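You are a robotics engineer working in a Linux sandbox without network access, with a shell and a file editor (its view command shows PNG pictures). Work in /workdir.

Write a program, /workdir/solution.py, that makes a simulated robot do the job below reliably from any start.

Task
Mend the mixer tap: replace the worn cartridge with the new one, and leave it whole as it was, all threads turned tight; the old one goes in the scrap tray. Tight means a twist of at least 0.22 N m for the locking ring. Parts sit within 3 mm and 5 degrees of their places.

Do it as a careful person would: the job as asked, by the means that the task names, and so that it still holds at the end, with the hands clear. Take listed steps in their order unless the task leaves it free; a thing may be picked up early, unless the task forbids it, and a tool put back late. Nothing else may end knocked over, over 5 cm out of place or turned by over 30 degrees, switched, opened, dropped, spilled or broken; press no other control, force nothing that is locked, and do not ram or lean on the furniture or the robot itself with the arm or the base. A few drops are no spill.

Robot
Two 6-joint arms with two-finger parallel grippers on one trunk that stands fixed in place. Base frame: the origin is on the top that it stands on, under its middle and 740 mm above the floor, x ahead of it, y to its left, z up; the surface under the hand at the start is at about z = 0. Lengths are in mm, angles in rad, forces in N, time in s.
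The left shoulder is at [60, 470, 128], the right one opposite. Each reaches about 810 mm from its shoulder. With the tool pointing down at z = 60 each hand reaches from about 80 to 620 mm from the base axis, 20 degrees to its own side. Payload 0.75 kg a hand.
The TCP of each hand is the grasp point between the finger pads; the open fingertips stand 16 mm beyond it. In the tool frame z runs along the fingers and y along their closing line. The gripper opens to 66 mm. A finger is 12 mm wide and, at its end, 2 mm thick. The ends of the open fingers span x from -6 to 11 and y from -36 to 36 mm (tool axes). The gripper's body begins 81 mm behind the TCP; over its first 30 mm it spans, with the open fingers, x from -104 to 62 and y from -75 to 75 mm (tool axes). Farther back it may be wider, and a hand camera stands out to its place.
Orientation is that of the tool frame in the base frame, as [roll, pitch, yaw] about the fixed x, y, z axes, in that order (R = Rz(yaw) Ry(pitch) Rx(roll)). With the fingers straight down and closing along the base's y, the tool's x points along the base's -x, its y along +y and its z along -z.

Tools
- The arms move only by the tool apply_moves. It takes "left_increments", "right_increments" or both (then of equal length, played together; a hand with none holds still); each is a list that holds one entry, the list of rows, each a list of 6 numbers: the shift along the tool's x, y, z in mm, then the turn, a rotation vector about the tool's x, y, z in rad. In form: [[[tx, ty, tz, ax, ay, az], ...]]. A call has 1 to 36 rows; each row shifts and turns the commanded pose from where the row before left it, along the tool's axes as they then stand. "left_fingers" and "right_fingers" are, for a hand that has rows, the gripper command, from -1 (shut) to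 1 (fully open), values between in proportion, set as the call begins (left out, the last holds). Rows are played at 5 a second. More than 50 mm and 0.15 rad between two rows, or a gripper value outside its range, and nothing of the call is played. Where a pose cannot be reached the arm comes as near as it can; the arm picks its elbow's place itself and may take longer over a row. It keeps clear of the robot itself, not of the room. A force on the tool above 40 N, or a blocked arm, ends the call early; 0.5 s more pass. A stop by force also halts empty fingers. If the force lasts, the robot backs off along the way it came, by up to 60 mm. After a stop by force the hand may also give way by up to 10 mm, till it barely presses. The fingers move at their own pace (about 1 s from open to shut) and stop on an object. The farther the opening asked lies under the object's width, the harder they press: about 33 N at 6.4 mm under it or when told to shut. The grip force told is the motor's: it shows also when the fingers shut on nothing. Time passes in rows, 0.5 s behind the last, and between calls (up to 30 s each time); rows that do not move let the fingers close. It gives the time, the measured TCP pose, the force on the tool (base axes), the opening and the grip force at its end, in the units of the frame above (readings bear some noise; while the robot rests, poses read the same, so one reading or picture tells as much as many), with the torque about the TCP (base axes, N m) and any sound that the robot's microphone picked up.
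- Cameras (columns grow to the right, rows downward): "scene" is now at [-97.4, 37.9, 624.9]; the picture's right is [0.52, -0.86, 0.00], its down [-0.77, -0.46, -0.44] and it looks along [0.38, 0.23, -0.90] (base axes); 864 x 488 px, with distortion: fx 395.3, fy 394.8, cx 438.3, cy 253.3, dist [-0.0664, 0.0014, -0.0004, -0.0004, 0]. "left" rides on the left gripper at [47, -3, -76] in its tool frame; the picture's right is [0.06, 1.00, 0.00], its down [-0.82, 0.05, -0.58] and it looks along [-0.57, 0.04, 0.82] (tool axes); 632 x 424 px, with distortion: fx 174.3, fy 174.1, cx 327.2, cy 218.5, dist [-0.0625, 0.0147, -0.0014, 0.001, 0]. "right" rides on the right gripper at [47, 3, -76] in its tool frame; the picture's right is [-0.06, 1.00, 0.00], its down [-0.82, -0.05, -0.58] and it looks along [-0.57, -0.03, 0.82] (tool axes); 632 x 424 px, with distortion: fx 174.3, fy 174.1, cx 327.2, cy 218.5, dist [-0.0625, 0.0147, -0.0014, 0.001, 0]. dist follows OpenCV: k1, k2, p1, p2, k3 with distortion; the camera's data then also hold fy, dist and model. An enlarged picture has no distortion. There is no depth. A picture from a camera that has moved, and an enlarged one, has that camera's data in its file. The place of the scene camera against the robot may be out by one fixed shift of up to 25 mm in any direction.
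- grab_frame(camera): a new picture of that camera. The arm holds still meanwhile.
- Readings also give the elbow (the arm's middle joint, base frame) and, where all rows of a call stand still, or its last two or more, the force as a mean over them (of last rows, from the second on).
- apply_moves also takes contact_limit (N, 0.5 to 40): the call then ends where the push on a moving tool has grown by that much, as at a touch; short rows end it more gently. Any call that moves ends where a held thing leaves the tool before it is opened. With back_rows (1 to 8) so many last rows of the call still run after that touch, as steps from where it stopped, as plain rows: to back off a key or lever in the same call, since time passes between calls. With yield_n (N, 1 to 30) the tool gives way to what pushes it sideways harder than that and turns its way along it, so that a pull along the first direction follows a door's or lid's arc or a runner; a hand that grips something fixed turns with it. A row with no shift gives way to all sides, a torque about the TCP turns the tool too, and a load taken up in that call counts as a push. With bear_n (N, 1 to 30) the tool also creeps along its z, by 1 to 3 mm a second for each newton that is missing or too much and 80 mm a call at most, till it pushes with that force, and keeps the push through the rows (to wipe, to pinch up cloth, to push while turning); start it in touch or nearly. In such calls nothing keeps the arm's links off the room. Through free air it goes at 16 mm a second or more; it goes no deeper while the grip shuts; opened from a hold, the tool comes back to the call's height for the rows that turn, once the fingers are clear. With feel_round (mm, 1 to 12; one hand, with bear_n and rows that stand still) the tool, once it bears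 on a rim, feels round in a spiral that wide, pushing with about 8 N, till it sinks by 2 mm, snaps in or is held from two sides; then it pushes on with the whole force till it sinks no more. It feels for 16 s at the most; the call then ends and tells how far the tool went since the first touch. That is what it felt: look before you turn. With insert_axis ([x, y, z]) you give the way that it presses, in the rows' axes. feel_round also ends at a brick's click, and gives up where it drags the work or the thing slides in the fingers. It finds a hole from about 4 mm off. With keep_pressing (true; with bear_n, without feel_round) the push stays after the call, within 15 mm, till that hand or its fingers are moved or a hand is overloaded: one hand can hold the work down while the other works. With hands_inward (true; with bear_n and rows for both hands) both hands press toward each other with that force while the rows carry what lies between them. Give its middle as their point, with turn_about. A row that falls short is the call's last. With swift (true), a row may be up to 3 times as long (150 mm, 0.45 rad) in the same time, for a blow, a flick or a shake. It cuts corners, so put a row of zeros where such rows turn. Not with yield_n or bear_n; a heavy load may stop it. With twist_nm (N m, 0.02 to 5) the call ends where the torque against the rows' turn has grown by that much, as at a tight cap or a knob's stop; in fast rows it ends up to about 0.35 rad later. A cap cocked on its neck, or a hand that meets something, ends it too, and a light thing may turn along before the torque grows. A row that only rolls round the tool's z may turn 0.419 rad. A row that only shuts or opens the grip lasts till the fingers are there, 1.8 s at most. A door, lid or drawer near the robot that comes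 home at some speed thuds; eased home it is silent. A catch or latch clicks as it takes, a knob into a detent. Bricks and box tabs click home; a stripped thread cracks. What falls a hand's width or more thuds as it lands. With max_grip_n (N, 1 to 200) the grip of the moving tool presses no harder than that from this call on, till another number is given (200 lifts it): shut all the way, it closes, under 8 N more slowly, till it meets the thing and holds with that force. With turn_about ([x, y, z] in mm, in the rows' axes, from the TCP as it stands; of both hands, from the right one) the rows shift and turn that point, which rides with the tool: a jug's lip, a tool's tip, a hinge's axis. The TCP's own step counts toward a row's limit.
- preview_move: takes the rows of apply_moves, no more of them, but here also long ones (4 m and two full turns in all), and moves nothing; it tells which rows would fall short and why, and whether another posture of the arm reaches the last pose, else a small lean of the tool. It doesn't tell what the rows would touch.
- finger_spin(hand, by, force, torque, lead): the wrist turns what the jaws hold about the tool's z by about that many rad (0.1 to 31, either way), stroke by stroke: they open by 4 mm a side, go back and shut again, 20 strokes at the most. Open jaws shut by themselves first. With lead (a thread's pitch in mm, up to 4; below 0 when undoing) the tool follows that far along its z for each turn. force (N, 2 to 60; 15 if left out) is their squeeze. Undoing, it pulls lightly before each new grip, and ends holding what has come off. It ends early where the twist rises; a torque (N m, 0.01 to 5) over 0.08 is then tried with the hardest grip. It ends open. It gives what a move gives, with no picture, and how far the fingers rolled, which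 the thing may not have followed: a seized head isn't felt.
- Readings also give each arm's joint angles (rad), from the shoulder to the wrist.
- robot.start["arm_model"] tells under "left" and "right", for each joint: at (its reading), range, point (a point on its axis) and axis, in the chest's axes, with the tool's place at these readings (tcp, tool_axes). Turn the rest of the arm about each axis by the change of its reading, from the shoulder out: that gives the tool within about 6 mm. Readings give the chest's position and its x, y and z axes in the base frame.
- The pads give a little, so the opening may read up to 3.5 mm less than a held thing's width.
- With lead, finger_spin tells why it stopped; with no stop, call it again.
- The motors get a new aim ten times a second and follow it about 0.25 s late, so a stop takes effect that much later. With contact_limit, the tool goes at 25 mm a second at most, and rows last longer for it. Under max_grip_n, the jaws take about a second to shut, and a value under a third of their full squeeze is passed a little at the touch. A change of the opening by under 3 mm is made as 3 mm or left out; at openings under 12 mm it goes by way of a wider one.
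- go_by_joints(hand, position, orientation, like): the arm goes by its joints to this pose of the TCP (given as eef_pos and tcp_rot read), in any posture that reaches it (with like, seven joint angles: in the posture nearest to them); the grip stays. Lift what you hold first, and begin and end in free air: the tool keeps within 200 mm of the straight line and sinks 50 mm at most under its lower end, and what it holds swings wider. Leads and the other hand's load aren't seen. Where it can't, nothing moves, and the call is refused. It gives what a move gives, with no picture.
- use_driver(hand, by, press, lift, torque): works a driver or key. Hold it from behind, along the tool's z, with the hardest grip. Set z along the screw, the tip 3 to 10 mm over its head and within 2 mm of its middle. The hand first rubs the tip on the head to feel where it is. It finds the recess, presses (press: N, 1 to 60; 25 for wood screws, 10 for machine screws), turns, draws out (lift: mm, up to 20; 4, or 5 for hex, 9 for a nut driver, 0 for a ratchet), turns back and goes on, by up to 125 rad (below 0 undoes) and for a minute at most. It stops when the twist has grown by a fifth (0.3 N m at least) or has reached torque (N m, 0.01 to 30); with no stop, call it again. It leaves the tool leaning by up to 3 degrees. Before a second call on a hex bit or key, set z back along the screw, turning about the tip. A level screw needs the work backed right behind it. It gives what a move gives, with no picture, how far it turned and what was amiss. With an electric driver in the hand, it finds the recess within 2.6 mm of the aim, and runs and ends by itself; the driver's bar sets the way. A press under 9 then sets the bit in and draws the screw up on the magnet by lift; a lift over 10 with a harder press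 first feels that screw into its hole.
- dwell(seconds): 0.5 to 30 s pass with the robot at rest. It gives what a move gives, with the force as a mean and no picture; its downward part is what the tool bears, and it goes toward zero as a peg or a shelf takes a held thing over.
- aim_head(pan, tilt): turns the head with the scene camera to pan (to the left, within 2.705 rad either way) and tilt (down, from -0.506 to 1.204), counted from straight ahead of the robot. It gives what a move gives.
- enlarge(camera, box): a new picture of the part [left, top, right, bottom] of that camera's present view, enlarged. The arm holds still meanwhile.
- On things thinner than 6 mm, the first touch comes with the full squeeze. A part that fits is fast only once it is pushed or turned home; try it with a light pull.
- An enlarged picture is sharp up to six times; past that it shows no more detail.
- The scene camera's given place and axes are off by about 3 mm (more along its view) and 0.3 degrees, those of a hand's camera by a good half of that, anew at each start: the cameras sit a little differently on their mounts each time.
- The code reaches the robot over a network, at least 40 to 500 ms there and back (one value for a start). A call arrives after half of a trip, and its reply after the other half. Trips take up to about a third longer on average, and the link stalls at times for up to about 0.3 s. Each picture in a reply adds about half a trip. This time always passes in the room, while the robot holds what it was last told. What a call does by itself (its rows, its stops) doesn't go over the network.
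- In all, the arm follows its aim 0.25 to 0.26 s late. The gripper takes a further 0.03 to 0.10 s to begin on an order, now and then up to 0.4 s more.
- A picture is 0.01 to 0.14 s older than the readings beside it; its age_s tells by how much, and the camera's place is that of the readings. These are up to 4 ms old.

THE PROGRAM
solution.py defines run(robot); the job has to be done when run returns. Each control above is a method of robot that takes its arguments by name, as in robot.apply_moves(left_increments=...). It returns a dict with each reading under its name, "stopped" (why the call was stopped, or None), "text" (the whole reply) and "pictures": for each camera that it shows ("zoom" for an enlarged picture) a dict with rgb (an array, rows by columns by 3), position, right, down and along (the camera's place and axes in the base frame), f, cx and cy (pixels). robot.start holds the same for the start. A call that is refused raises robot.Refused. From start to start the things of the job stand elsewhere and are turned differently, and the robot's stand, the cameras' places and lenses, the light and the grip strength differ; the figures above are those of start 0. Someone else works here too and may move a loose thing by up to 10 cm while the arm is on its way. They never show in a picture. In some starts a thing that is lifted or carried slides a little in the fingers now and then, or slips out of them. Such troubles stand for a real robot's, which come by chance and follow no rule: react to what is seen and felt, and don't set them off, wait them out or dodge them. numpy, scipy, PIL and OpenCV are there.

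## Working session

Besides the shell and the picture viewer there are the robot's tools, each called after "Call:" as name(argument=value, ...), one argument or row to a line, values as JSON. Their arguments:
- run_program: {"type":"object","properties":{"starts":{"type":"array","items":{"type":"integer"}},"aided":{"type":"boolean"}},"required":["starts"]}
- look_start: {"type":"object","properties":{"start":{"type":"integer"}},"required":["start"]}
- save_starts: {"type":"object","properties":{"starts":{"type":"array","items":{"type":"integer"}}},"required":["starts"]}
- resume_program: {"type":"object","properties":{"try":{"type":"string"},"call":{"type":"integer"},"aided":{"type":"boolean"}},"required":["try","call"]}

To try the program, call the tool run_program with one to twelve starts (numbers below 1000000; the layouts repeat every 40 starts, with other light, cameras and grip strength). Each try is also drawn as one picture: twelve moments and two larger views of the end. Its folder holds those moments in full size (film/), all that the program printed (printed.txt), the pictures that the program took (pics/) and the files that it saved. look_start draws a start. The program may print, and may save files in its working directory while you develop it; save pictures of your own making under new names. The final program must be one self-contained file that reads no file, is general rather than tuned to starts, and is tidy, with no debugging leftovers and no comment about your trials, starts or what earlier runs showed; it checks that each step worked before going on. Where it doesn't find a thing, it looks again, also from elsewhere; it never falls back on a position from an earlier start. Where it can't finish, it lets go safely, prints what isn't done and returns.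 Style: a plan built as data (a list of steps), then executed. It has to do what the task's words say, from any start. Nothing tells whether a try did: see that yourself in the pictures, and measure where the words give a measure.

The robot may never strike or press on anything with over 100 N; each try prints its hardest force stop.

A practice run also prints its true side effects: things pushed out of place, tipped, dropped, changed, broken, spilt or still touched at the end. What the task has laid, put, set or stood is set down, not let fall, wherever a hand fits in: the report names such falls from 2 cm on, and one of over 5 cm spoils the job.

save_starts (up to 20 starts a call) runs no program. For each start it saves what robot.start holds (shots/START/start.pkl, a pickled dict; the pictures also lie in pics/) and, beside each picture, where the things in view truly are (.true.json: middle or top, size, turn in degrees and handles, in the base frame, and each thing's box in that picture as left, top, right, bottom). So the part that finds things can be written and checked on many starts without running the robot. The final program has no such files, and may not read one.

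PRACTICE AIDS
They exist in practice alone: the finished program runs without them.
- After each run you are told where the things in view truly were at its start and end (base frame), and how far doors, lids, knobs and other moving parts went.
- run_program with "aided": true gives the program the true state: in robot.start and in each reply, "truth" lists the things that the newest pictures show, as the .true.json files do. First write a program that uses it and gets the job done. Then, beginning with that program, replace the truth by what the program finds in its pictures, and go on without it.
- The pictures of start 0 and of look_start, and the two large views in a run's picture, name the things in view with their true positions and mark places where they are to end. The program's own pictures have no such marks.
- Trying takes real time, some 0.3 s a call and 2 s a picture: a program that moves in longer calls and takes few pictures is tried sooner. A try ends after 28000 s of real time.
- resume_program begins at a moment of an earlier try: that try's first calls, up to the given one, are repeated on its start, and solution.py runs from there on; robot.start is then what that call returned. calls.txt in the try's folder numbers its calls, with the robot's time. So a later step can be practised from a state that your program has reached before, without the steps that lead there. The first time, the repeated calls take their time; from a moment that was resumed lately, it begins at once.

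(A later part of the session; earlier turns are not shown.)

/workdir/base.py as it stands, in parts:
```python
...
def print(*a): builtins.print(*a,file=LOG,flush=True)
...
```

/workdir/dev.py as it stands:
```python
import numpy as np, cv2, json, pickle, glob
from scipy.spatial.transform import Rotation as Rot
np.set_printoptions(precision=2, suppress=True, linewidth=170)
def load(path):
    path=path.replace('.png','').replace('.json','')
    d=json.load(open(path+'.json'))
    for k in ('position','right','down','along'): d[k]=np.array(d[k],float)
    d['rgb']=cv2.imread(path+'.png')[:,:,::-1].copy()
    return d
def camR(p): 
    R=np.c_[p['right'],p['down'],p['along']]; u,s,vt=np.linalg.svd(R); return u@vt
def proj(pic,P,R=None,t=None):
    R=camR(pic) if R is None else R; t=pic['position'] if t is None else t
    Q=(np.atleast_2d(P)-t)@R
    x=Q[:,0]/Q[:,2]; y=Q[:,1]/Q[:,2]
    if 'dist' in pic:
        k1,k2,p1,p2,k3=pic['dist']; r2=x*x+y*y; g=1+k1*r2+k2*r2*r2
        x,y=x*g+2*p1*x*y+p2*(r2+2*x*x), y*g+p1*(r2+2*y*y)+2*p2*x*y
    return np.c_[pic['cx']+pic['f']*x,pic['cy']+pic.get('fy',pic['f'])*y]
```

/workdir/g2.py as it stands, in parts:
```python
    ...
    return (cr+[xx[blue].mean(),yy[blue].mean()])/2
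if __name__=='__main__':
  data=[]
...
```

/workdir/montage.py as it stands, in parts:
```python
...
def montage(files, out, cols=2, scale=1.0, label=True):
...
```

View /workdir/v/a.png

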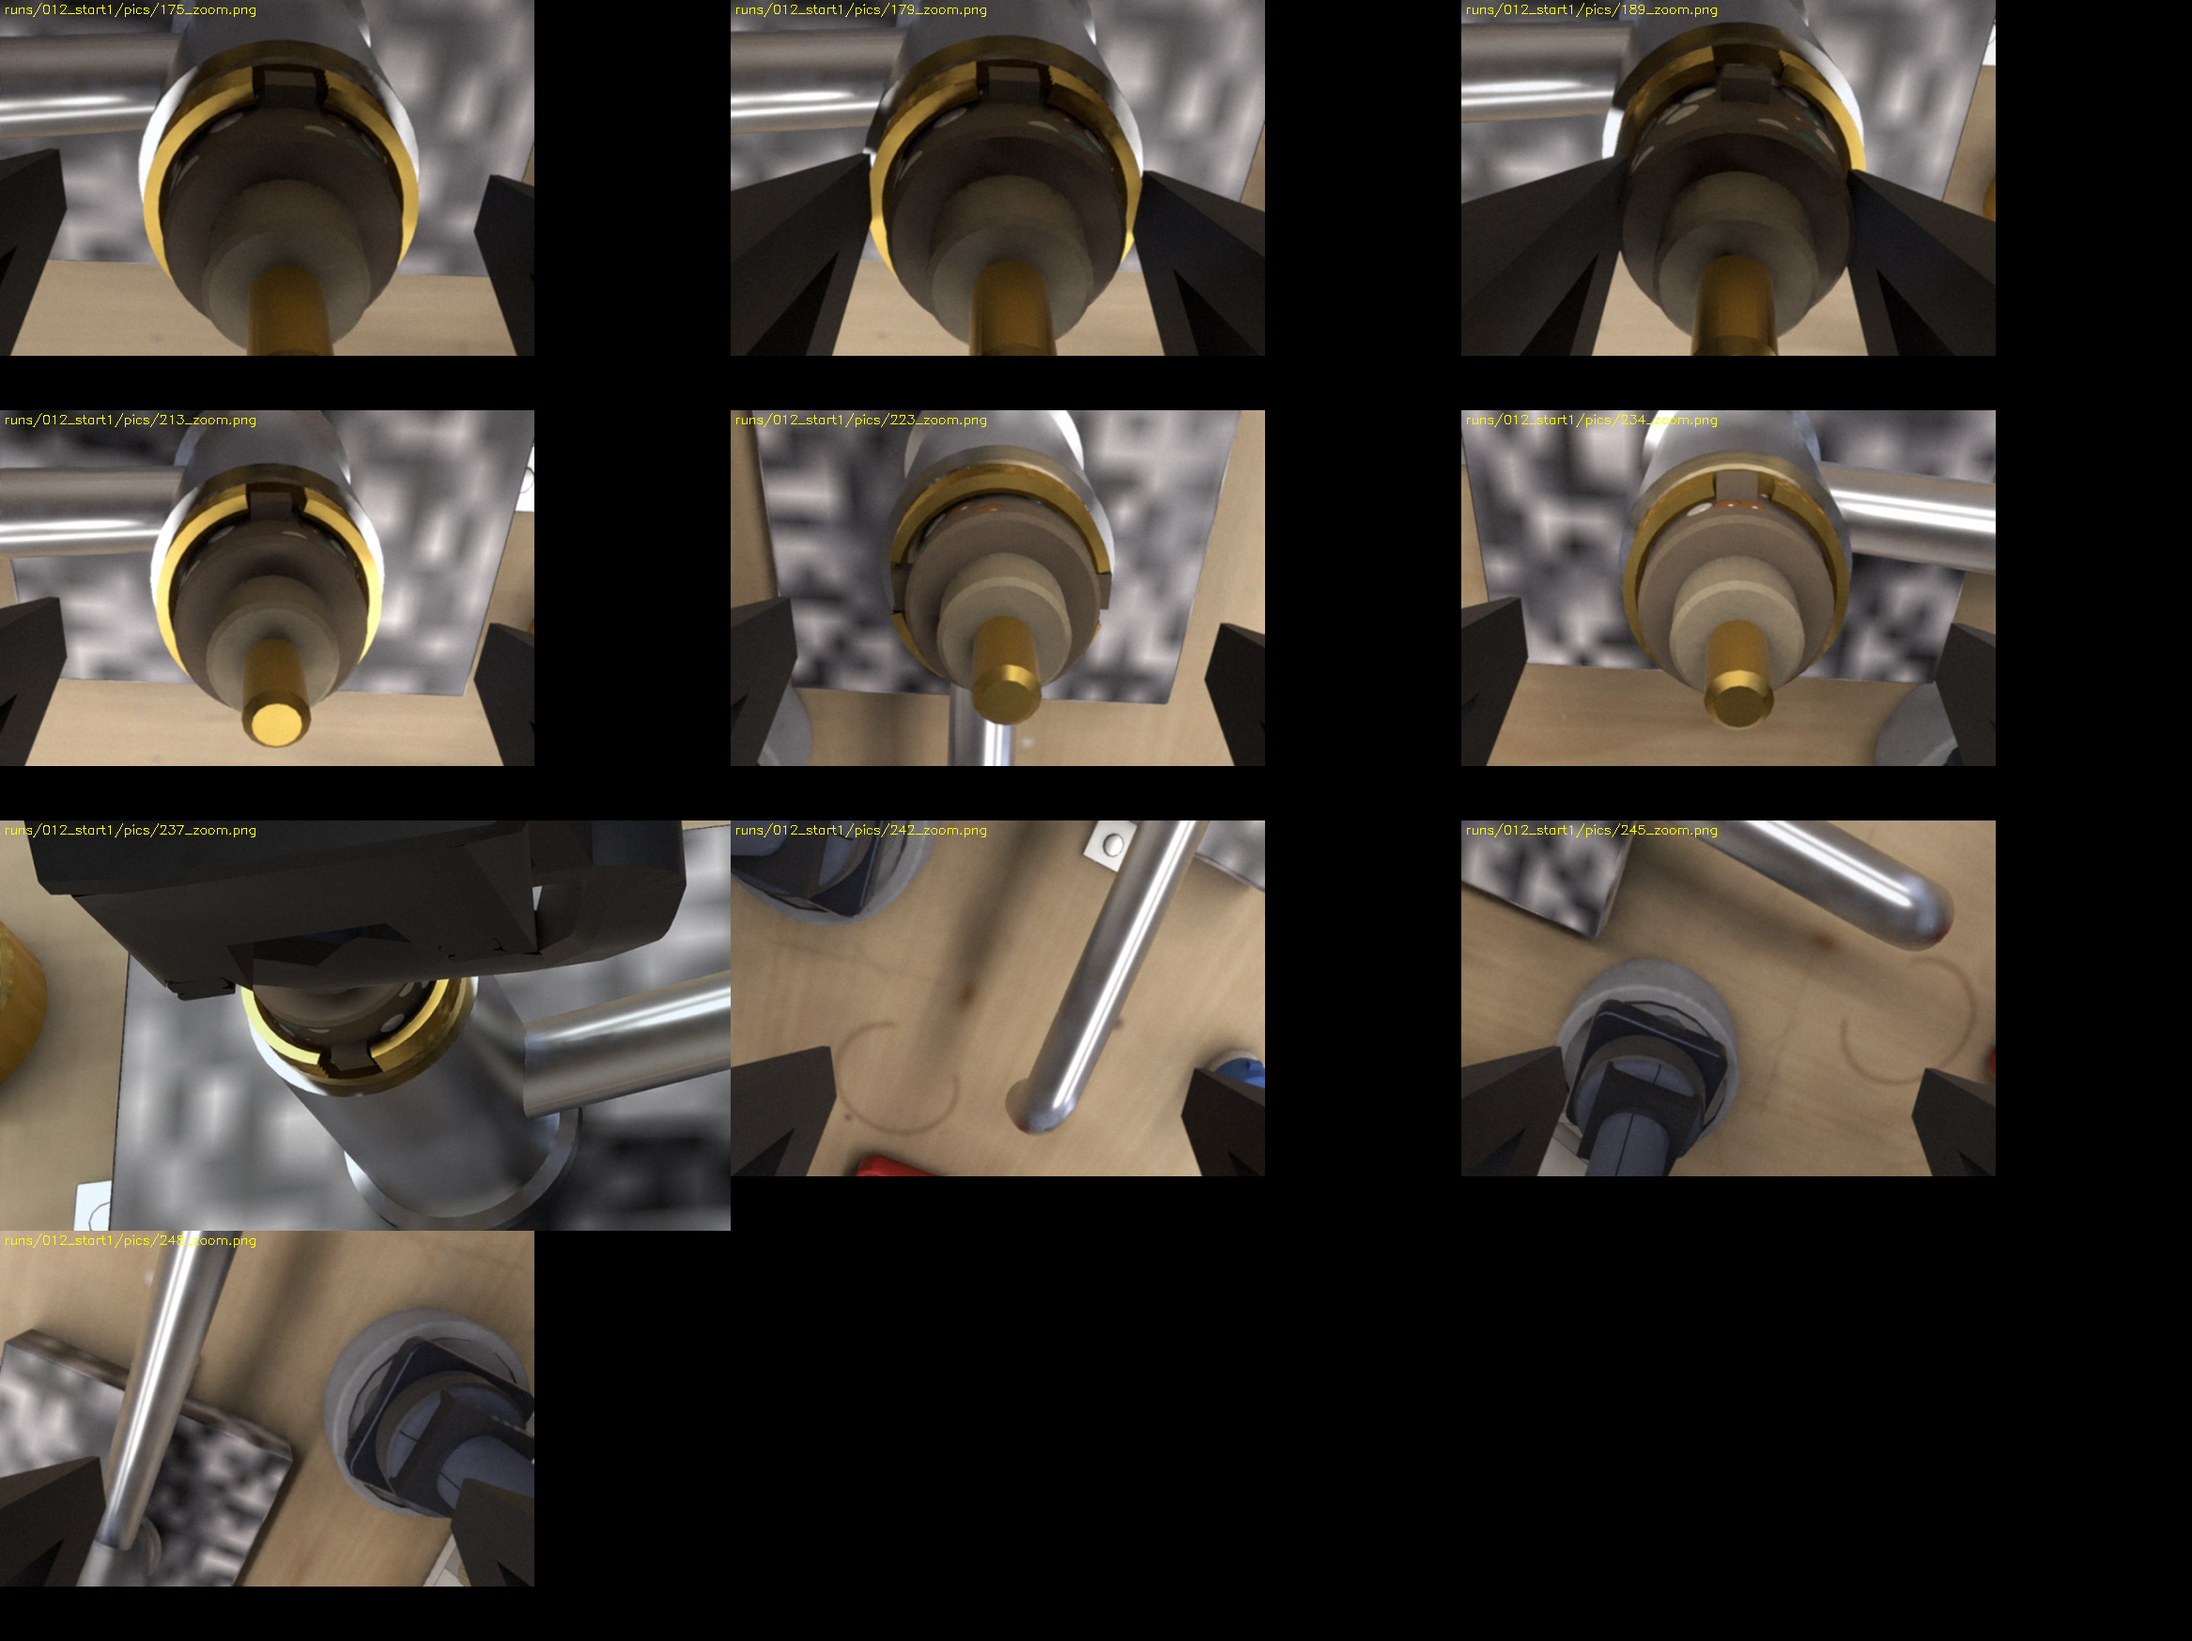

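```bash
cd /workdir; cat > g3.py <<'EOF'
from dev import *
from scipy.optimize import least_squares
def crop(path,box,s,out):
    im=cv2.imread(path); x0,y0,x1,y1=box; c=cv2.resize(im[y0:y1,x0:x1],None,fx=s,fy=s,interpolation=cv2.INTER_CUBIC)
    c=np.clip(255*(c/255.)**0.75,0,255).astype(np.uint8)
    for x in range((x0//20+1)*20,x1,20):
        cv2.line(c,(int((x-x0+.5)*s),0),(int((x-x0+.5)*s),8),(0,255,255),1); cv2.putText(c,str(x),(int((x-x0)*s)-10,20),0,0.35,(0,255,255))
    for y in range((y0//20+1)*20,y1,20):
        cv2.line(c,(0,int((y-y0+.5)*s)),(8,int((y-y0+.5)*s)),(0,255,255),1); cv2.putText(c,str(y),(10,int((y-y0)*s)+4),0,0.35,(0,255,255))
    return c
def circ(r,z,n=200):
    a=np.linspace(0,2*np.pi,n); return np.c_[r*np.cos(a),r*np.sin(a),np.full(n,z)]
def overlay(pic,curves,box,s,R=None,t=None,gamma=0.75):
    x0,y0,x1,y1=box; c=cv2.resize(pic['rgb'][y0:y1,x0:x1,::-1],None,fx=s,fy=s,interpolation=cv2.INTER_CUBIC)
    c=np.clip(255*(c/255.)**gamma,0,255).astype(np.uint8)
    for P in curves:
        uv=(proj(pic,P,R,t)-[x0,y0]+.5)*s-.5
        for u,v in uv:
            if 0<=u<c.shape[1]-1 and 0<=v<c.shape[0]-1: cv2.circle(c,(int(round(u)),int(round(v))),1,(0,255,0),-1)
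    return c
if __name__=='__main__':
    from montage import montage
    montage([crop('runs/005_start1/pics/002_zoom.png',(340,95,550,355),3.5,0),crop('runs/005_start1/pics/050_zoom.png',(225,20,445,335),3,0)],'v/a.png',2)
EOF
python3 g3.py
```

```text
(no output)
```

View /workdir/v/a.png

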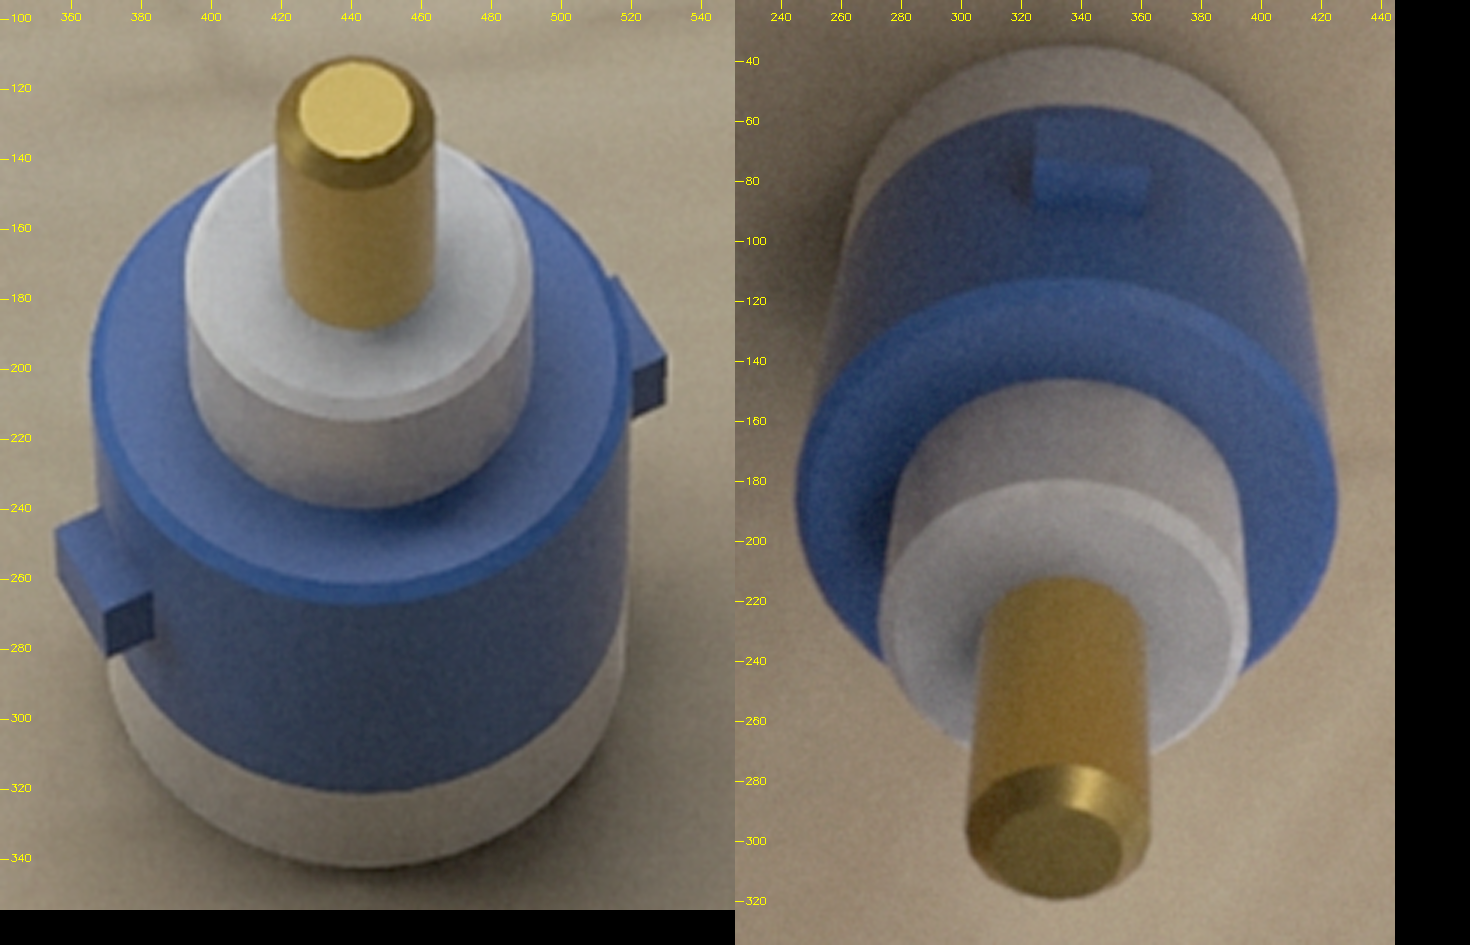

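```bash
cd /workdir; cat > g4.py <<'EOF'
from g3 import *
p1=load('runs/005_start1/pics/002_zoom'); p2=load('runs/005_start1/pics/050_zoom')
def u1(x): return 340+(x+.5)/3.5-.5
def v1(y): return 95+(y+.5)/3.5-.5
def u2(x): return 225+(x-735+.5)/3-.5
def v2(y): return 20+(y+.5)/3-.5
names=['rt','rs','zs','zn','rn1','rn','zn1','zb','rb1','zb1','zw']
x0=[3.5,5,66,50,10,11,49,40,16.5,39,10]
def res(x):
    d=dict(zip(names,x)); a=x[len(names):]; 
    t1=p1['position']+a[:3]; R2=Rot.from_rotvec(np.radians([a[6],a[7],0])).as_matrix()@camR(p2); t2=p2['position']+a[3:6]
    C=[260,-45,0]
    def e1(r,z,k):
        uv=proj(p1,circ(r,z,720)+C,None,t1); return {'l':uv[:,0].min(),'r':uv[:,0].max(),'t':uv[:,1].min(),'b':uv[:,1].max()}[k]
    def e2(r,z,k):
        uv=proj(p2,circ(r,z,720)+C,R2,t2); return {'l':uv[:,0].min(),'r':uv[:,0].max(),'t':uv[:,1].min(),'b':uv[:,1].max()}[k]
    r=[e1(d['rt'],68,'l')-u1(299),e1(d['rt'],68,'r')-u1(413),e1(d['rt'],68,'t')-v1(62),e1(d['rt'],68,'b')-v1(158),
       e1(d['rs'],d['zs'],'l')-u1(276),e1(d['rs'],d['zs'],'r')-u1(436),e1(d['rs'],d['zs'],'b')-v1(189),e1(d['rs'],d['zn'],'b')-v1(330),
       e1(d['rn1'],d['zn'],'b')-v1(397),e1(d['rn'],d['zn1'],'b')-v1(419),e1(d['rn'],d['zn1'],'l')-u1(185),e1(d['rn'],d['zn1'],'r')-u1(533),e1(d['rn'],d['zb'],'b')-v1(508),
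       e1(d['rb1'],d['zb'],'b')-v1(583),e1(17.5,d['zb1'],'b')-v1(604),e1(17.5,d['zb1'],'l')-u1(90),e1(17.5,d['zb1'],'r')-u1(630),e1(17.5,d['zw'],'b')-v1(794),e1(17.5,0,'b')-v1(866),
       e2(17.5,0,'t')-v2(45),e2(17.5,d['zw'],'t')-v2(105),e2(17.5,d['zb1'],'t')-v2(278),e2(17.5,d['zb1'],'l')-u2(797),e2(17.5,d['zb1'],'r')-u2(1337),
       e2(d['rn'],d['zb'],'t')-v2(379),e2(d['rn'],d['zn1'],'t')-v2(480),e2(d['rn'],d['zn1'],'l')-u2(879),e2(d['rn'],d['zn1'],'r')-u2(1249),e2(d['rs'],d['zn'],'t')-v2(577),
       e2(d['rs'],d['zs'],'t')-v2(764),e2(d['rs'],d['zs'],'l')-u2(966),e2(d['rs'],d['zs'],'r')-u2(1151),e2(d['rt'],68,'t')-v2(806),e2(d['rt'],68,'b')-v2(898),e2(d['rt'],68,'l')-u2(992),e2(d['rt'],68,'r')-u2(1123)]
    return np.array(r)
s=least_squares(res,np.r_[x0,np.zeros(8)],diff_step=None); print(dict(zip(names,s.x.round(2)))); print(s.x[len(names):]); print(s.fun)
a=s.x[len(names):]; t1=p1['position']+a[:3]; R2=Rot.from_rotvec(np.radians([a[6],a[7],0])).as_matrix()@camR(p2); t2=p2['position']+a[3:6]
def lug(x):
    w,ro,z0,z1,y=x; Q=Rot.from_euler('z',y,degrees=True).as_matrix(); P=lambda a,b,z:Q@[a,b,z]+[260,-45,0]
    r=[proj(p1,P(w/2,ro,z1),None,t1)[0]-[u1(56),v1(528)],proj(p1,P(-w/2,ro,z1),None,t1)[0]-[u1(105),v1(610)],proj(p1,P(-w/2,ro,z0),None,t1)[0]-[u1(107),v1(657)],
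       proj(p1,P(-w/2,-ro,z1),None,t1)[0]-[u1(666),v1(354)],proj(p1,P(w/2,-ro,z1),None,t1)[0]-[u1(617),v1(276)],proj(p1,P(-w/2,-ro,z0),None,t1)[0]-[u1(667),v1(403)],
       proj(p2,P(-w/2,ro,z1),R2,t2)[0][1:]-[v2(160)],proj(p2,P(-w/2,ro,z0),R2,t2)[0][1:]-[v2(118)]]
    return np.concatenate(r)
s=least_squares(lug,[8,20.5,22,28,21]); print(s.x,s.fun)
EOF
python3 g4.py
```

```text
{'rt': np.float64(3.49), 'rs': np.float64(5.0), 'zs': np.float64(66.52), 'zn': np.float64(49.79), 'rn1': np.float64(10.11), 'rn': np.float64(11.19), 'zn1': np.float64(48.86), 'zb': np.float64(37.61), 'rb1': np.float64(16.79), 'zb1': np.float64(36.24), 'zw': np.float64(10.71)}
[-7.7   3.46 -6.46 -6.8  -4.4   0.16 -0.77 -2.71]
[ 0.05 -0.74  0.12 -0.45 -0.09 -0.4   0.12 -0.43 -0.   -0.01  0.1   0.    0.03 -0.   -0.24  1.26 -0.15 -0.14  1.06  0.07 -0.15  0.04  0.4  -0.43  0.02 -0.01 -0.01  0.06
 -0.3   0.05 -0.2   0.03 -0.49  0.76  0.07  0.09]
[ 6.96 20.94 20.98 27.29 19.9 ] [ 0.36  0.17 -0.06 -0.09  0.34  0.03  0.48  0.11  0.41 -0.16 -0.12  0.05  0.03  0.11]
```

```bash
cd /workdir && ls && cat base.py && cat exp.py && cat dev.py && cat montage.py
```

```text
base.py
dev.py
exp.py
g1.py
g2.py
g3.py
g4.py
model1.py
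montage.py
pics
runs
shots
solution.py
start0
survey.py
v
import numpy as np, cv2, pickle, time
from scipy.spatial.transform import Rotation as Rot
np.set_printoptions(precision=2, suppress=True, linewidth=200)
import builtins
LOG=open('log.txt','w')
def print(*a): builtins.print(*a,file=LOG,flush=True)
def rpy(a): return Rot.from_euler('xyz', a).as_matrix()
def rv(v): return Rot.from_rotvec(v).as_matrix()
def lg(R): return Rot.from_matrix(R).as_rotvec()
def down(yaw):
    c,s=np.cos(yaw),np.sin(yaw)
    return np.array([[c,s,0],[s,-c,0],[0,0,-1.0]])
J6=[0,1,3,4,5,6]
DATA=[]
class Kin:
    def __init__(s,start,side):
        m=start['arm_model'][side]; o=np.array([0,0,128.0])
        s.at=np.array(m['at'])[J6]; s.pt=np.array(m['point'])[J6]+o; s.ax=np.array(m['axis'])[J6]; s.ax/=np.linalg.norm(s.ax,axis=1)[:,None]
        s.lim=np.array(m['range'])[J6]; s.p0=np.array(m['tcp'])+o; u,_,vt=np.linalg.svd(np.array(m['tool_axes']).T); s.R0=u@vt
    def fk(s,q):
        R=np.eye(3); t=np.zeros(3); A=[]; P=[]
        for i in range(6):
            A.append(R@s.ax[i]); P.append(R@s.pt[i]+t)
            Q=rv(s.ax[i]*(q[i]-s.at[i])); t=t+R@(s.pt[i]-Q@s.pt[i]); R=R@Q
        p=R@s.p0+t; A=np.array(A)
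        return p,R@s.R0,np.vstack([np.cross(A,p-np.array(P)).T,A.T])
    def ik(s,p,R,q):
        q=np.array(q,float)
        for i in range(30):
            p1,R1,J=s.fk(q); e=np.r_[p-p1,lg(R@R1.T)]
            if np.abs(e[:3]).max()<1e-3 and np.abs(e[3:]).max()<1e-5: break
            d=np.linalg.solve(J,e); q+=d/max(1,np.abs(d).max()/0.4)
        return q
class Arm:
    def __init__(s, robot, side, model=None):
        s.r=robot; s.side=side; s.k=Kin(model or robot.start,side); s.take(robot.start); s.cp=s.p.copy(); s.cR=s.R.copy(); s.qprev=s.q.copy()
    def take(s, r):
        s.last=r; s.p=np.array(r[s.side+'_eef_pos'],float); s.R=rpy(r[s.side+'_tcp_rot'])
        s.F=np.array(r[s.side+'_force']); s.T=np.array(r[s.side+'_torque']); s.w=r[s.side+'_gripper_width']; s.qr=np.array(r[s.side+'_joint angles'])[J6]
        s.q=s.k.ik(s.p,s.R,s.qr)
    def rows(s, p, R, step=30, turn=0.12, hold=0):
        d=np.array(p,float)-s.cp; w=lg(s.cR.T@R)
        n=max(1,int(np.ceil(max(np.linalg.norm(d)/step,np.linalg.norm(w)/turn))))
        out=[]; Rk=s.cR.copy()
        for k in range(n):
            out.append([float(x) for x in (*(Rk.T@d/n), *(w/n))]); Rk=Rk@rv(w/n)
        return out+[[0.0]*6]*hold
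    def go(s,p,R=None,step=30,turn=0.12,hold=0,fingers=None,tag='',**kw):
        R=s.cR if R is None else R
        rows=s.rows(p,R,step,turn,hold)
        if fingers is not None: kw[s.side+'_fingers']=fingers
        for k in range(0,len(rows),36):
            r=s.r.apply_moves(**{s.side+'_increments':[rows[k:k+36]]},**kw)
            s.take(r)
        s.cp=np.array(p,float); s.cR=R
        if tag is not None: s.show(tag)
        return r
    def show(s,tag=''):
        r=s.last; qc=s.k.ik(s.cp,s.cR,s.q); DATA.append((tag,s.q.copy(),qc,s.F,s.T,s.w)); pickle.dump(DATA,open('data.pkl','wb'))
        print(f'{tag:8s}',r['clock'],'p',s.p,'err',s.p-s.cp,'q6',round(s.q[5],2),'lag',np.round(1000*(qc-s.q),1),'F',s.F,'T',s.T,'w',s.w,r[s.side+'_gripper_force'],r['stopped'] or '')
        s.qprev=s.q.copy()
    def roll(s,ang,dz=0,tag='roll',**kw):
        n=int(np.ceil(abs(ang)/0.3)); d=s.cR.T@np.array([0,0,dz])
        rows=[[0,0,float(d[2]/n),0,0,float(ang/n)]]*n
        r=s.r.apply_moves(**{s.side+'_increments':[rows]},**kw); s.take(r); s.cp=s.cp+s.cR[:,2]*d[2]; s.cR=s.cR@rv([0,0,ang]); s.show(tag); return r
def truth(r):
    return {t['name']:t for t in r.get('truth',[])}
def proj(pic,P):
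    P=np.atleast_2d(P)-pic['position']
    x=P@pic['right']/(P@pic['along']); y=P@pic['down']/(P@pic['along'])
    if 'dist' in pic:
        k1,k2,p1,p2,k3=pic['dist']; r2=x*x+y*y; g=1+k1*r2+k2*r2*r2
        x,y=x*g+2*p1*x*y+p2*(r2+2*x*x), y*g+p1*(r2+2*y*y)+2*p2*x*y
    return np.c_[pic['cx']+pic['f']*x,pic['cy']+pic.get('fy',pic['f'])*y]
def zoomat(robot,cam,pic,P,hw,hh):
    u,v=proj(pic,P)[0]
    return robot.enlarge(camera=cam,box=[int(u-hw),int(v-hh),int(u+hw),int(v+hh)])
def settle(a,p,R,tol=0.5,tolz=1.5,tries=8,tag='settle'):
    p=np.array(p,float)
    if not hasattr(a,'band'): a.band=np.array([2.5,14,7,1.3,2.5,2])*1e-3; a.mid=np.array([-2,-6,-3,5,0,-4])*1e-3
    for it in range(tries):
        e=p-a.p; w=lg(R@a.R.T)
        if np.hypot(*e[:2])<tol and abs(e[2])<tolz and np.linalg.norm(w)<0.012: break
        qt=a.k.ik(p,R,a.q); d=qt-a.q; qc=a.k.ik(a.cp,a.cR,a.q); lag=qc-a.q
        if abs(e[2])<tolz and np.linalg.norm(w)<0.009 and np.hypot(*e[:2])<1.6:
            J=a.k.fk(a.q)[2]; d=np.zeros(6); d[3:]=np.linalg.solve(J[[0,1,5]][:,3:],np.r_[e[:2],w[2]])
        act=np.abs(d)>np.array([.8,1.2,1.2,1,1,3])*1e-3
        sg=np.sign(d); want=a.mid+sg*a.band; want=np.where(sg*(lag-want)>0,lag,want)
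        qc=np.where(act,a.q+d+want,qc); q0=a.q.copy()
        P,Q,_=a.k.fk(qc); a.go(P,Q,step=20,tag=None)
        mv=a.q-q0; lag=qc-a.q
        a.mid=np.where(act&(mv*sg>1.5e-3),a.mid+0.7*(lag-sg*a.band-a.mid),a.mid)
        if tag=='v': print('   ',it,'err',a.p-p,np.degrees(lg(a.R@R.T)),'d',np.round(d*1e3,1),'mv',np.round(mv*1e3,1),'lag',np.round(lag*1e3,1))
    if tag: print(tag,it,'err',a.p-p,np.degrees(lg(a.R@R.T)),'F',a.F,'T',a.T)
def said(r):
    print('   >>',' | '.join(l for l in r['text'].split('\n') if not l.startswith(('right_','chest','head','left_joint','left_elbow','left joints','left_eef','left_tcp','clock','left_force','left_torque','left_grip'))))
def tr(robot,r=None,only=''):
    r=r or robot.grab_frame(camera='left')
    for t in r.get('truth',[]):
        if only in t['name'] and t['name'] not in('leaflet','tray','scrap tray','shelf stud box'): print('      T',t['name'],t['centre'],t['size'],t['yaw'],t['tilt'],t['foot_top_z'])
def press(a,robot,most=30,extra=6,step=2.5,name=''):
    F=[];Z=[]
    for k in range(int(most/step)):
        r=a.go(a.cp+[0,0,-step],tag='press'); tr(robot,r,name); Z.append(a.p[2]); F.append(a.F[2])
        if F[-1]>6+extra: return True
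    return False
dR=rv(np.radians([-1.5,-2.63,3.53])); dp=np.array([-0.8,-7,4.8])
def run(robot):
    c=np.array([130,130,141])
    a=Arm(robot,'left',MODEL)
    R=dR.T@down(np.pi/2)
    a.cp=a.p+[0.5,2,4]
    def at(z,dx=0,dy=0): return np.array([c[0]+dx,c[1]+dy,z])-dp
    R2=dR.T@down(np.pi); a.go(a.cp,R2); a.go(at(170),step=10); settle(a,at(158),R2)
    robot.enlarge(camera='left',box=[260,140,400,234])
    a.go(a.cp,hold=5,fingers=-1,tag='grip'); tr(robot,only='worn');  robot.enlarge(camera='left',box=[260,140,400,234])
    for k in range(8):
        r=a.go(a.cp+[0,0,8],step=4,tag='lift'); tr(robot,r,'worn')
    robot.enlarge(camera='left',box=[260,140,400,234])
    a.go(at(230)); a.go([290,330,200]); a.go([290,330,90]); a.go([290,330,55],step=10); tr(robot,only='worn')
    press(a,robot,name='worn')
    a.go(a.cp+[0,0,2]); r=a.go(a.cp,hold=3,fingers=1); tr(robot,r,'worn'); a.go(a.cp+[0,0,120])
    a.go([200,200,200]); a.go(at(200)); settle(a,at(185),R2); robot.enlarge(camera='left',box=[260,130,400,224])
    for y in (90,0):
        Ry=dR.T@down(np.radians(y)); a.go(a.cp,Ry); settle(a,at(185),Ry); robot.enlarge(camera='left',box=[260,130,400,224])
    a.go([200,200,220],R)
    p=robot.grab_frame(camera='scene')['pictures']['scene']; zoomat(robot,'scene',p,[c[0],c[1],130],60,34)
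    a.go([260,60,220]); a.go([260,-35,180]); 
    for y in (111,21,-69):
        a.go([262,-35,100],dR.T@down(np.radians(y))); p=robot.grab_frame(camera='left')['pictures']['left']; robot.enlarge(camera='left',box=[245,110,410,220])
import numpy as np, cv2, json, pickle, glob
from scipy.spatial.transform import Rotation as Rot
np.set_printoptions(precision=2, suppress=True, linewidth=170)
def load(path):
    path=path.replace('.png','').replace('.json','')
    d=json.load(open(path+'.json'))
    for k in ('position','right','down','along'): d[k]=np.array(d[k],float)
    d['rgb']=cv2.imread(path+'.png')[:,:,::-1].copy()
    return d
def camR(p): 
    R=np.c_[p['right'],p['down'],p['along']]; u,s,vt=np.linalg.svd(R); return u@vt
def proj(pic,P,R=None,t=None):
    R=camR(pic) if R is None else R; t=pic['position'] if t is None else t
    Q=(np.atleast_2d(P)-t)@R
    x=Q[:,0]/Q[:,2]; y=Q[:,1]/Q[:,2]
    if 'dist' in pic:
        k1,k2,p1,p2,k3=pic['dist']; r2=x*x+y*y; g=1+k1*r2+k2*r2*r2
        x,y=x*g+2*p1*x*y+p2*(r2+2*x*x), y*g+p1*(r2+2*y*y)+2*p2*x*y
    return np.c_[pic['cx']+pic['f']*x,pic['cy']+pic.get('fy',pic['f'])*y]
import sys, cv2, numpy as np
def montage(files, out, cols=2, scale=1.0, label=True):
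    ims=[]
    for f in files:
        im=cv2.imread(f) if isinstance(f,str) else f
        if scale!=1: im=cv2.resize(im,None,fx=scale,fy=scale,interpolation=cv2.INTER_AREA if scale<1 else cv2.INTER_CUBIC)
        if label and isinstance(f,str): cv2.putText(im,f[-38:],(4,14),cv2.FONT_HERSHEY_SIMPLEX,0.45,(0,255,255),1)
        ims.append(im)
    H=max(i.shape[0] for i in ims); W=max(i.shape[1] for i in ims)
    rows=(len(ims)+cols-1)//cols
    M=np.zeros((rows*H,cols*W,3),np.uint8)
    for k,im in enumerate(ims):
        r,c=divmod(k,cols); M[r*H:r*H+im.shape[0],c*W:c*W+im.shape[1]]=im
    cv2.imwrite(out,M)
if __name__=='__main__':
    montage(sys.argv[4:], sys.argv[1], int(sys.argv[2]), float(sys.argv[3]))
```

```bash
cd /workdir && cat g2.py && cat g3.py && cat model1.py && ls runs shots shots/0 shots/0/pics && cat shots/0/pics/000_scene.true.json
```

```text
from dev import *
from scipy.optimize import least_squares
from scipy.ndimage import map_coordinates, gaussian_filter1d
import sys
d='runs/005_start1/'
def edges(pic,R,t,W,L,H,rng):
    im=pic['rgb'].astype(np.float32)
    c=cv2.GaussianBlur(im[...,0]-1.03*im[...,2],(0,0),0.7); g=cv2.GaussianBlur(im.mean(2),(0,0),0.7)
    C=np.array([[1,1],[-1,1],[-1,-1],[1,-1]])*[W/2,L/2]
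    out=[]
    for k in range(4):
        a,b=C[k],C[(k+1)%4]; s=np.linspace(0.03,0.97,60)[:,None]
        P=np.c_[a+(b-a)*s+[130,130],np.full(60,H)]
        uv=proj(pic,P,R,t); dd=uv[-1]-uv[0]; dd/=np.linalg.norm(dd); n=np.array([dd[1],-dd[0]])
        if n@(uv[30]-proj(pic,[130,130,H],R,t)[0])<0: n=-n
        o=np.arange(-rng-6,rng+6.01,0.5)
        X=uv[:,None,:]+o[None,:,None]*n
        pr=sum(map_coordinates(c,[X[...,1]+j*dd[1],X[...,0]+j*dd[0]],order=1,cval=np.nan) for j in (-1.5,-.5,.5,1.5))/4
        for i in range(60):
            p=pr[i]
            if np.isnan(p).any(): continue
            gp=gaussian_filter1d(p,2.5,order=1); j=12+np.argmax(gp[12:-12])
            lo=p[j-12:j-6].mean(); hi=p[j+7:j+13].mean()
            if hi-lo<12 or abs(lo)>0.35*hi: continue
            fr=np.clip((p[j-6:j+7]-lo)/(hi-lo),-.2,1.2); e=o[j+6]+0.25-fr.sum()*0.5
            out.append((k,*(uv[i]+e*n)))
    return np.array(out)
def lineres(pic,R,t,W,L,H,E):
    C=np.c_[np.array([[1,1],[-1,1],[-1,-1],[1,-1]])*[W/2,L/2]+130,np.full(4,H)]
    u=proj(pic,C,R,t); k=E[:,0].astype(int); a=u[k]; b=u[(k+1)%4]; dd=(b-a)/np.linalg.norm(b-a,axis=1)[:,None]
    q=E[:,1:]-a; return q[:,0]*dd[:,1]-q[:,1]*dd[:,0]
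def marker(pic):
    im=pic['rgb'].astype(np.float32); r,g,b=im[...,0],im[...,1],im[...,2]
    red=(r>1.7*g)&(r>1.7*b)&(r>60); n,l,st,ce=cv2.connectedComponentsWithStats(red.astype(np.uint8)); k=1+np.argmax(st[1:,4]); cr=ce[k]
    blue=(b>1.5*r)&(b>60); yy,xx=np.indices(r.shape); blue&=np.hypot(xx-cr[0],yy-cr[1])<35
    return (cr+[xx[blue].mean(),yy[blue].mean()])/2
if __name__=='__main__':
  data=[]
  W,L,H=150,170,40
  for k in range(16):
    rd,pic=pickle.load(open(d+f'obs{k:02d}.pkl','rb'))
    def pose(v): return Rot.from_rotvec(np.radians(v[:3])).as_matrix()@camR(pic), pic['position']+v[3:]
    v=np.array([-1.3,-2.3,4,-5,-5,8.])
    for rng in (25,8,3):
        E=edges(pic,*pose(v),W,L,H,rng)
        s=least_squares(lambda v:lineres(pic,*pose(v),W,L,H,E),v,loss='cauchy',f_scale=rng/6); v=s.x
    m=marker(pic); R,t=pose(v)
    tp=np.array(rd['left_eef_pos']); dR=Rot.from_rotvec(np.radians(v[:3])).as_matrix()
    print(k,np.bincount(E[:,0].astype(int)),v,'tcp err',dR@(tp-pic['position'])+t-tp,np.median(abs(s.fun)).round(2),m-proj(pic,[130,130,200],R,t)[0])
    data.append((pic,E,m,v))
  def res(x):
    r=[]
    for i,(pic,E,m,v) in enumerate(data):
        v=x[2+6*i:8+6*i]; R=Rot.from_rotvec(np.radians(v[:3])).as_matrix()@camR(pic); t=pic['position']+v[3:]
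        r+=list(lineres(pic,R,t,x[0],170,x[1],E))+list(5*(m-proj(pic,[130,130,200],R,t)[0]))
    return np.array(r)
  s=least_squares(res,np.r_[150,40,np.concatenate([q[3] for q in data])],loss='cauchy',f_scale=0.7); print(s.x[:2]); print(s.x[2:].reshape(-1,6))
from dev import *
from scipy.optimize import least_squares
def crop(path,box,s,out):
    im=cv2.imread(path); x0,y0,x1,y1=box; c=cv2.resize(im[y0:y1,x0:x1],None,fx=s,fy=s,interpolation=cv2.INTER_CUBIC)
    c=np.clip(255*(c/255.)**0.75,0,255).astype(np.uint8)
    for x in range((x0//20+1)*20,x1,20):
        cv2.line(c,(int((x-x0+.5)*s),0),(int((x-x0+.5)*s),8),(0,255,255),1); cv2.putText(c,str(x),(int((x-x0)*s)-10,20),0,0.35,(0,255,255))
    for y in range((y0//20+1)*20,y1,20):
        cv2.line(c,(0,int((y-y0+.5)*s)),(8,int((y-y0+.5)*s)),(0,255,255),1); cv2.putText(c,str(y),(10,int((y-y0)*s)+4),0,0.35,(0,255,255))
    return c
def circ(r,z,n=200):
    a=np.linspace(0,2*np.pi,n); return np.c_[r*np.cos(a),r*np.sin(a),np.full(n,z)]
def overlay(pic,curves,box,s,R=None,t=None,gamma=0.75):
    x0,y0,x1,y1=box; c=cv2.resize(pic['rgb'][y0:y1,x0:x1,::-1],None,fx=s,fy=s,interpolation=cv2.INTER_CUBIC)
    c=np.clip(255*(c/255.)**gamma,0,255).astype(np.uint8)
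    for P in curves:
        uv=(proj(pic,P,R,t)-[x0,y0]+.5)*s-.5
        for u,v in uv:
            if 0<=u<c.shape[1]-1 and 0<=v<c.shape[0]-1: cv2.circle(c,(int(round(u)),int(round(v))),1,(0,255,0),-1)
    return c
if __name__=='__main__':
    from montage import montage
    montage([crop('runs/005_start1/pics/002_zoom.png',(340,95,550,355),3.5,0),crop('runs/005_start1/pics/050_zoom.png',(225,20,445,335),3,0)],'v/a.png',2)
MODEL={'arm_model': {'left': {'at': [1.03812, 0.20071, 0.00017, 0.88541, 0.0007, 2.06769, 1.03603], 'range': [[-3.05433, 3.05433], [-1.81514, 1.22173], [0.0, 0.0], [0.03491, 3.10669], [-3.05433, 3.05433], [-1.8326, 2.19911], [-3.05433, 3.05433]], 'point': [[60.0, 470.0, -48.0], [60.0, 470.0, 0.0], [60.0, 470.0, 0.0], [120.0, 368.2, 282.1], [209.9, 215.8, 375.3], [254.8, 139.6, 421.9], [254.1, 140.6, 317.2]], 'axis': [[0.0, 0.0, -1.0], [0.8614, 0.5079, 0.0], [0.0, 0.0, 0.0], [0.8614, 0.5079, 0.0], [-0.4494, 0.7622, -0.466], [0.8616, 0.5076, -0.0006], [0.0067, -0.0102, 0.9999]], 'slides': [False, False, False, False, False, False, False], 'tcp': [253.6, 141.6, 222.2], 'tool_axes': [[-1.0, 0.0015, 0.006], [0.0016, 0.9999, 0.0102], [-0.0059, 0.0102, -0.9999]]}, 'right': {'at': [0.0014, -0.33615, 0.0, 1.58336, -0.00175, 1.90154, 0.00052], 'range': [[-3.05433, 3.05433], [-1.81514, 1.22173], [0.0, 0.0], [0.03491, 3.10669], [-3.05433, 3.05433], [-1.8326, 2.19911], [-3.05433, 3.05433]], 'point': [[60.0, -470.0, -48.0], [60.0, -470.0, 0.0], [60.0, -470.0, 0.0], [17.3, -470.1, 302.9], [206.9, -469.8, 366.5], [301.7, -469.7, 398.3], [301.0, -469.8, 293.5]], 'axis': [[0.0, 0.0, 1.0], [-0.0014, 1.0, 0.0], [0.0, 0.0, 0.0], [-0.0014, 1.0, 0.0], [0.9481, 0.0014, 0.318], [-0.0009, 1.0, -0.0016], [-0.0071, -0.0016, -1.0]], 'slides': [False, False, False, False, False,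 False, False], 'tcp': [300.4, -470.0, 198.5], 'tool_axes': [[-1.0, 0.0005, 0.0063], [0.0005, 1.0, -0.0016], [-0.0063, -0.0016, -1.0]]}}}
runs:
002_start0
003_start0
004_start1
005_start1
006_start10
007_start1
008_start1
009_start1
010_start1
011_start1
012_start1

shots:
0
1
10
11
12
13
14
15
16
17
18
19
2
3
4
5
6
7
8
9

shots/0:
pics
start.pkl

shots/0/pics:
000_left.json
000_left.png
000_left.true.json
000_right.json
000_right.png
000_right.true.json
000_scene.json
000_scene.png
000_scene.true.json
{"time_s": 0.0, "things": [{"name": "new cartridge", "centre": [401.0, 157.0, 34.0], "size": [35.0, 41.0, 68.0], "yaw": 57.0, "tilt": 0, "foot_top_z": [0.0, 68.0], "box": [511, 140, 532, 173]}, {"name": "locking ring", "centre": [320.0, 20.0, 141.0], "size": [52.0, 52.0, 24.0], "yaw": -90.0, "tilt": 0, "foot_top_z": [129.0, 153.0], "box": [575, 165, 617, 201]}, {"name": "tap lever", "centre": [320.0, 58.0, 177.0], "size": [121.0, 45.0, 45.0], "yaw": -90.0, "tilt": 0, "foot_top_z": [155.0, 200.0], "box": [542, 124, 624, 190]}, {"name": "tray", "top": [227.0, 398.0, 4.0], "size": [134.0, 94.0], "yaw": -119.0}, {"name": "scrap tray", "centre": [227.0, 398.0, 13.0], "size": [140.0, 100.0, 25.0], "yaw": -119.0, "tilt": 0, "foot_top_z": [0.0, 25.0], "box": [324, 135, 402, 212]}, {"name": "leaflet", "centre": [577.0, 167.0, 133.0], "size": [420.0, 193.0, 265.0], "yaw": -85.0, "tilt": 0, "foot_top_z": [0.0, 265.0], "box": [441, -33, 736, 177]}]}
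```

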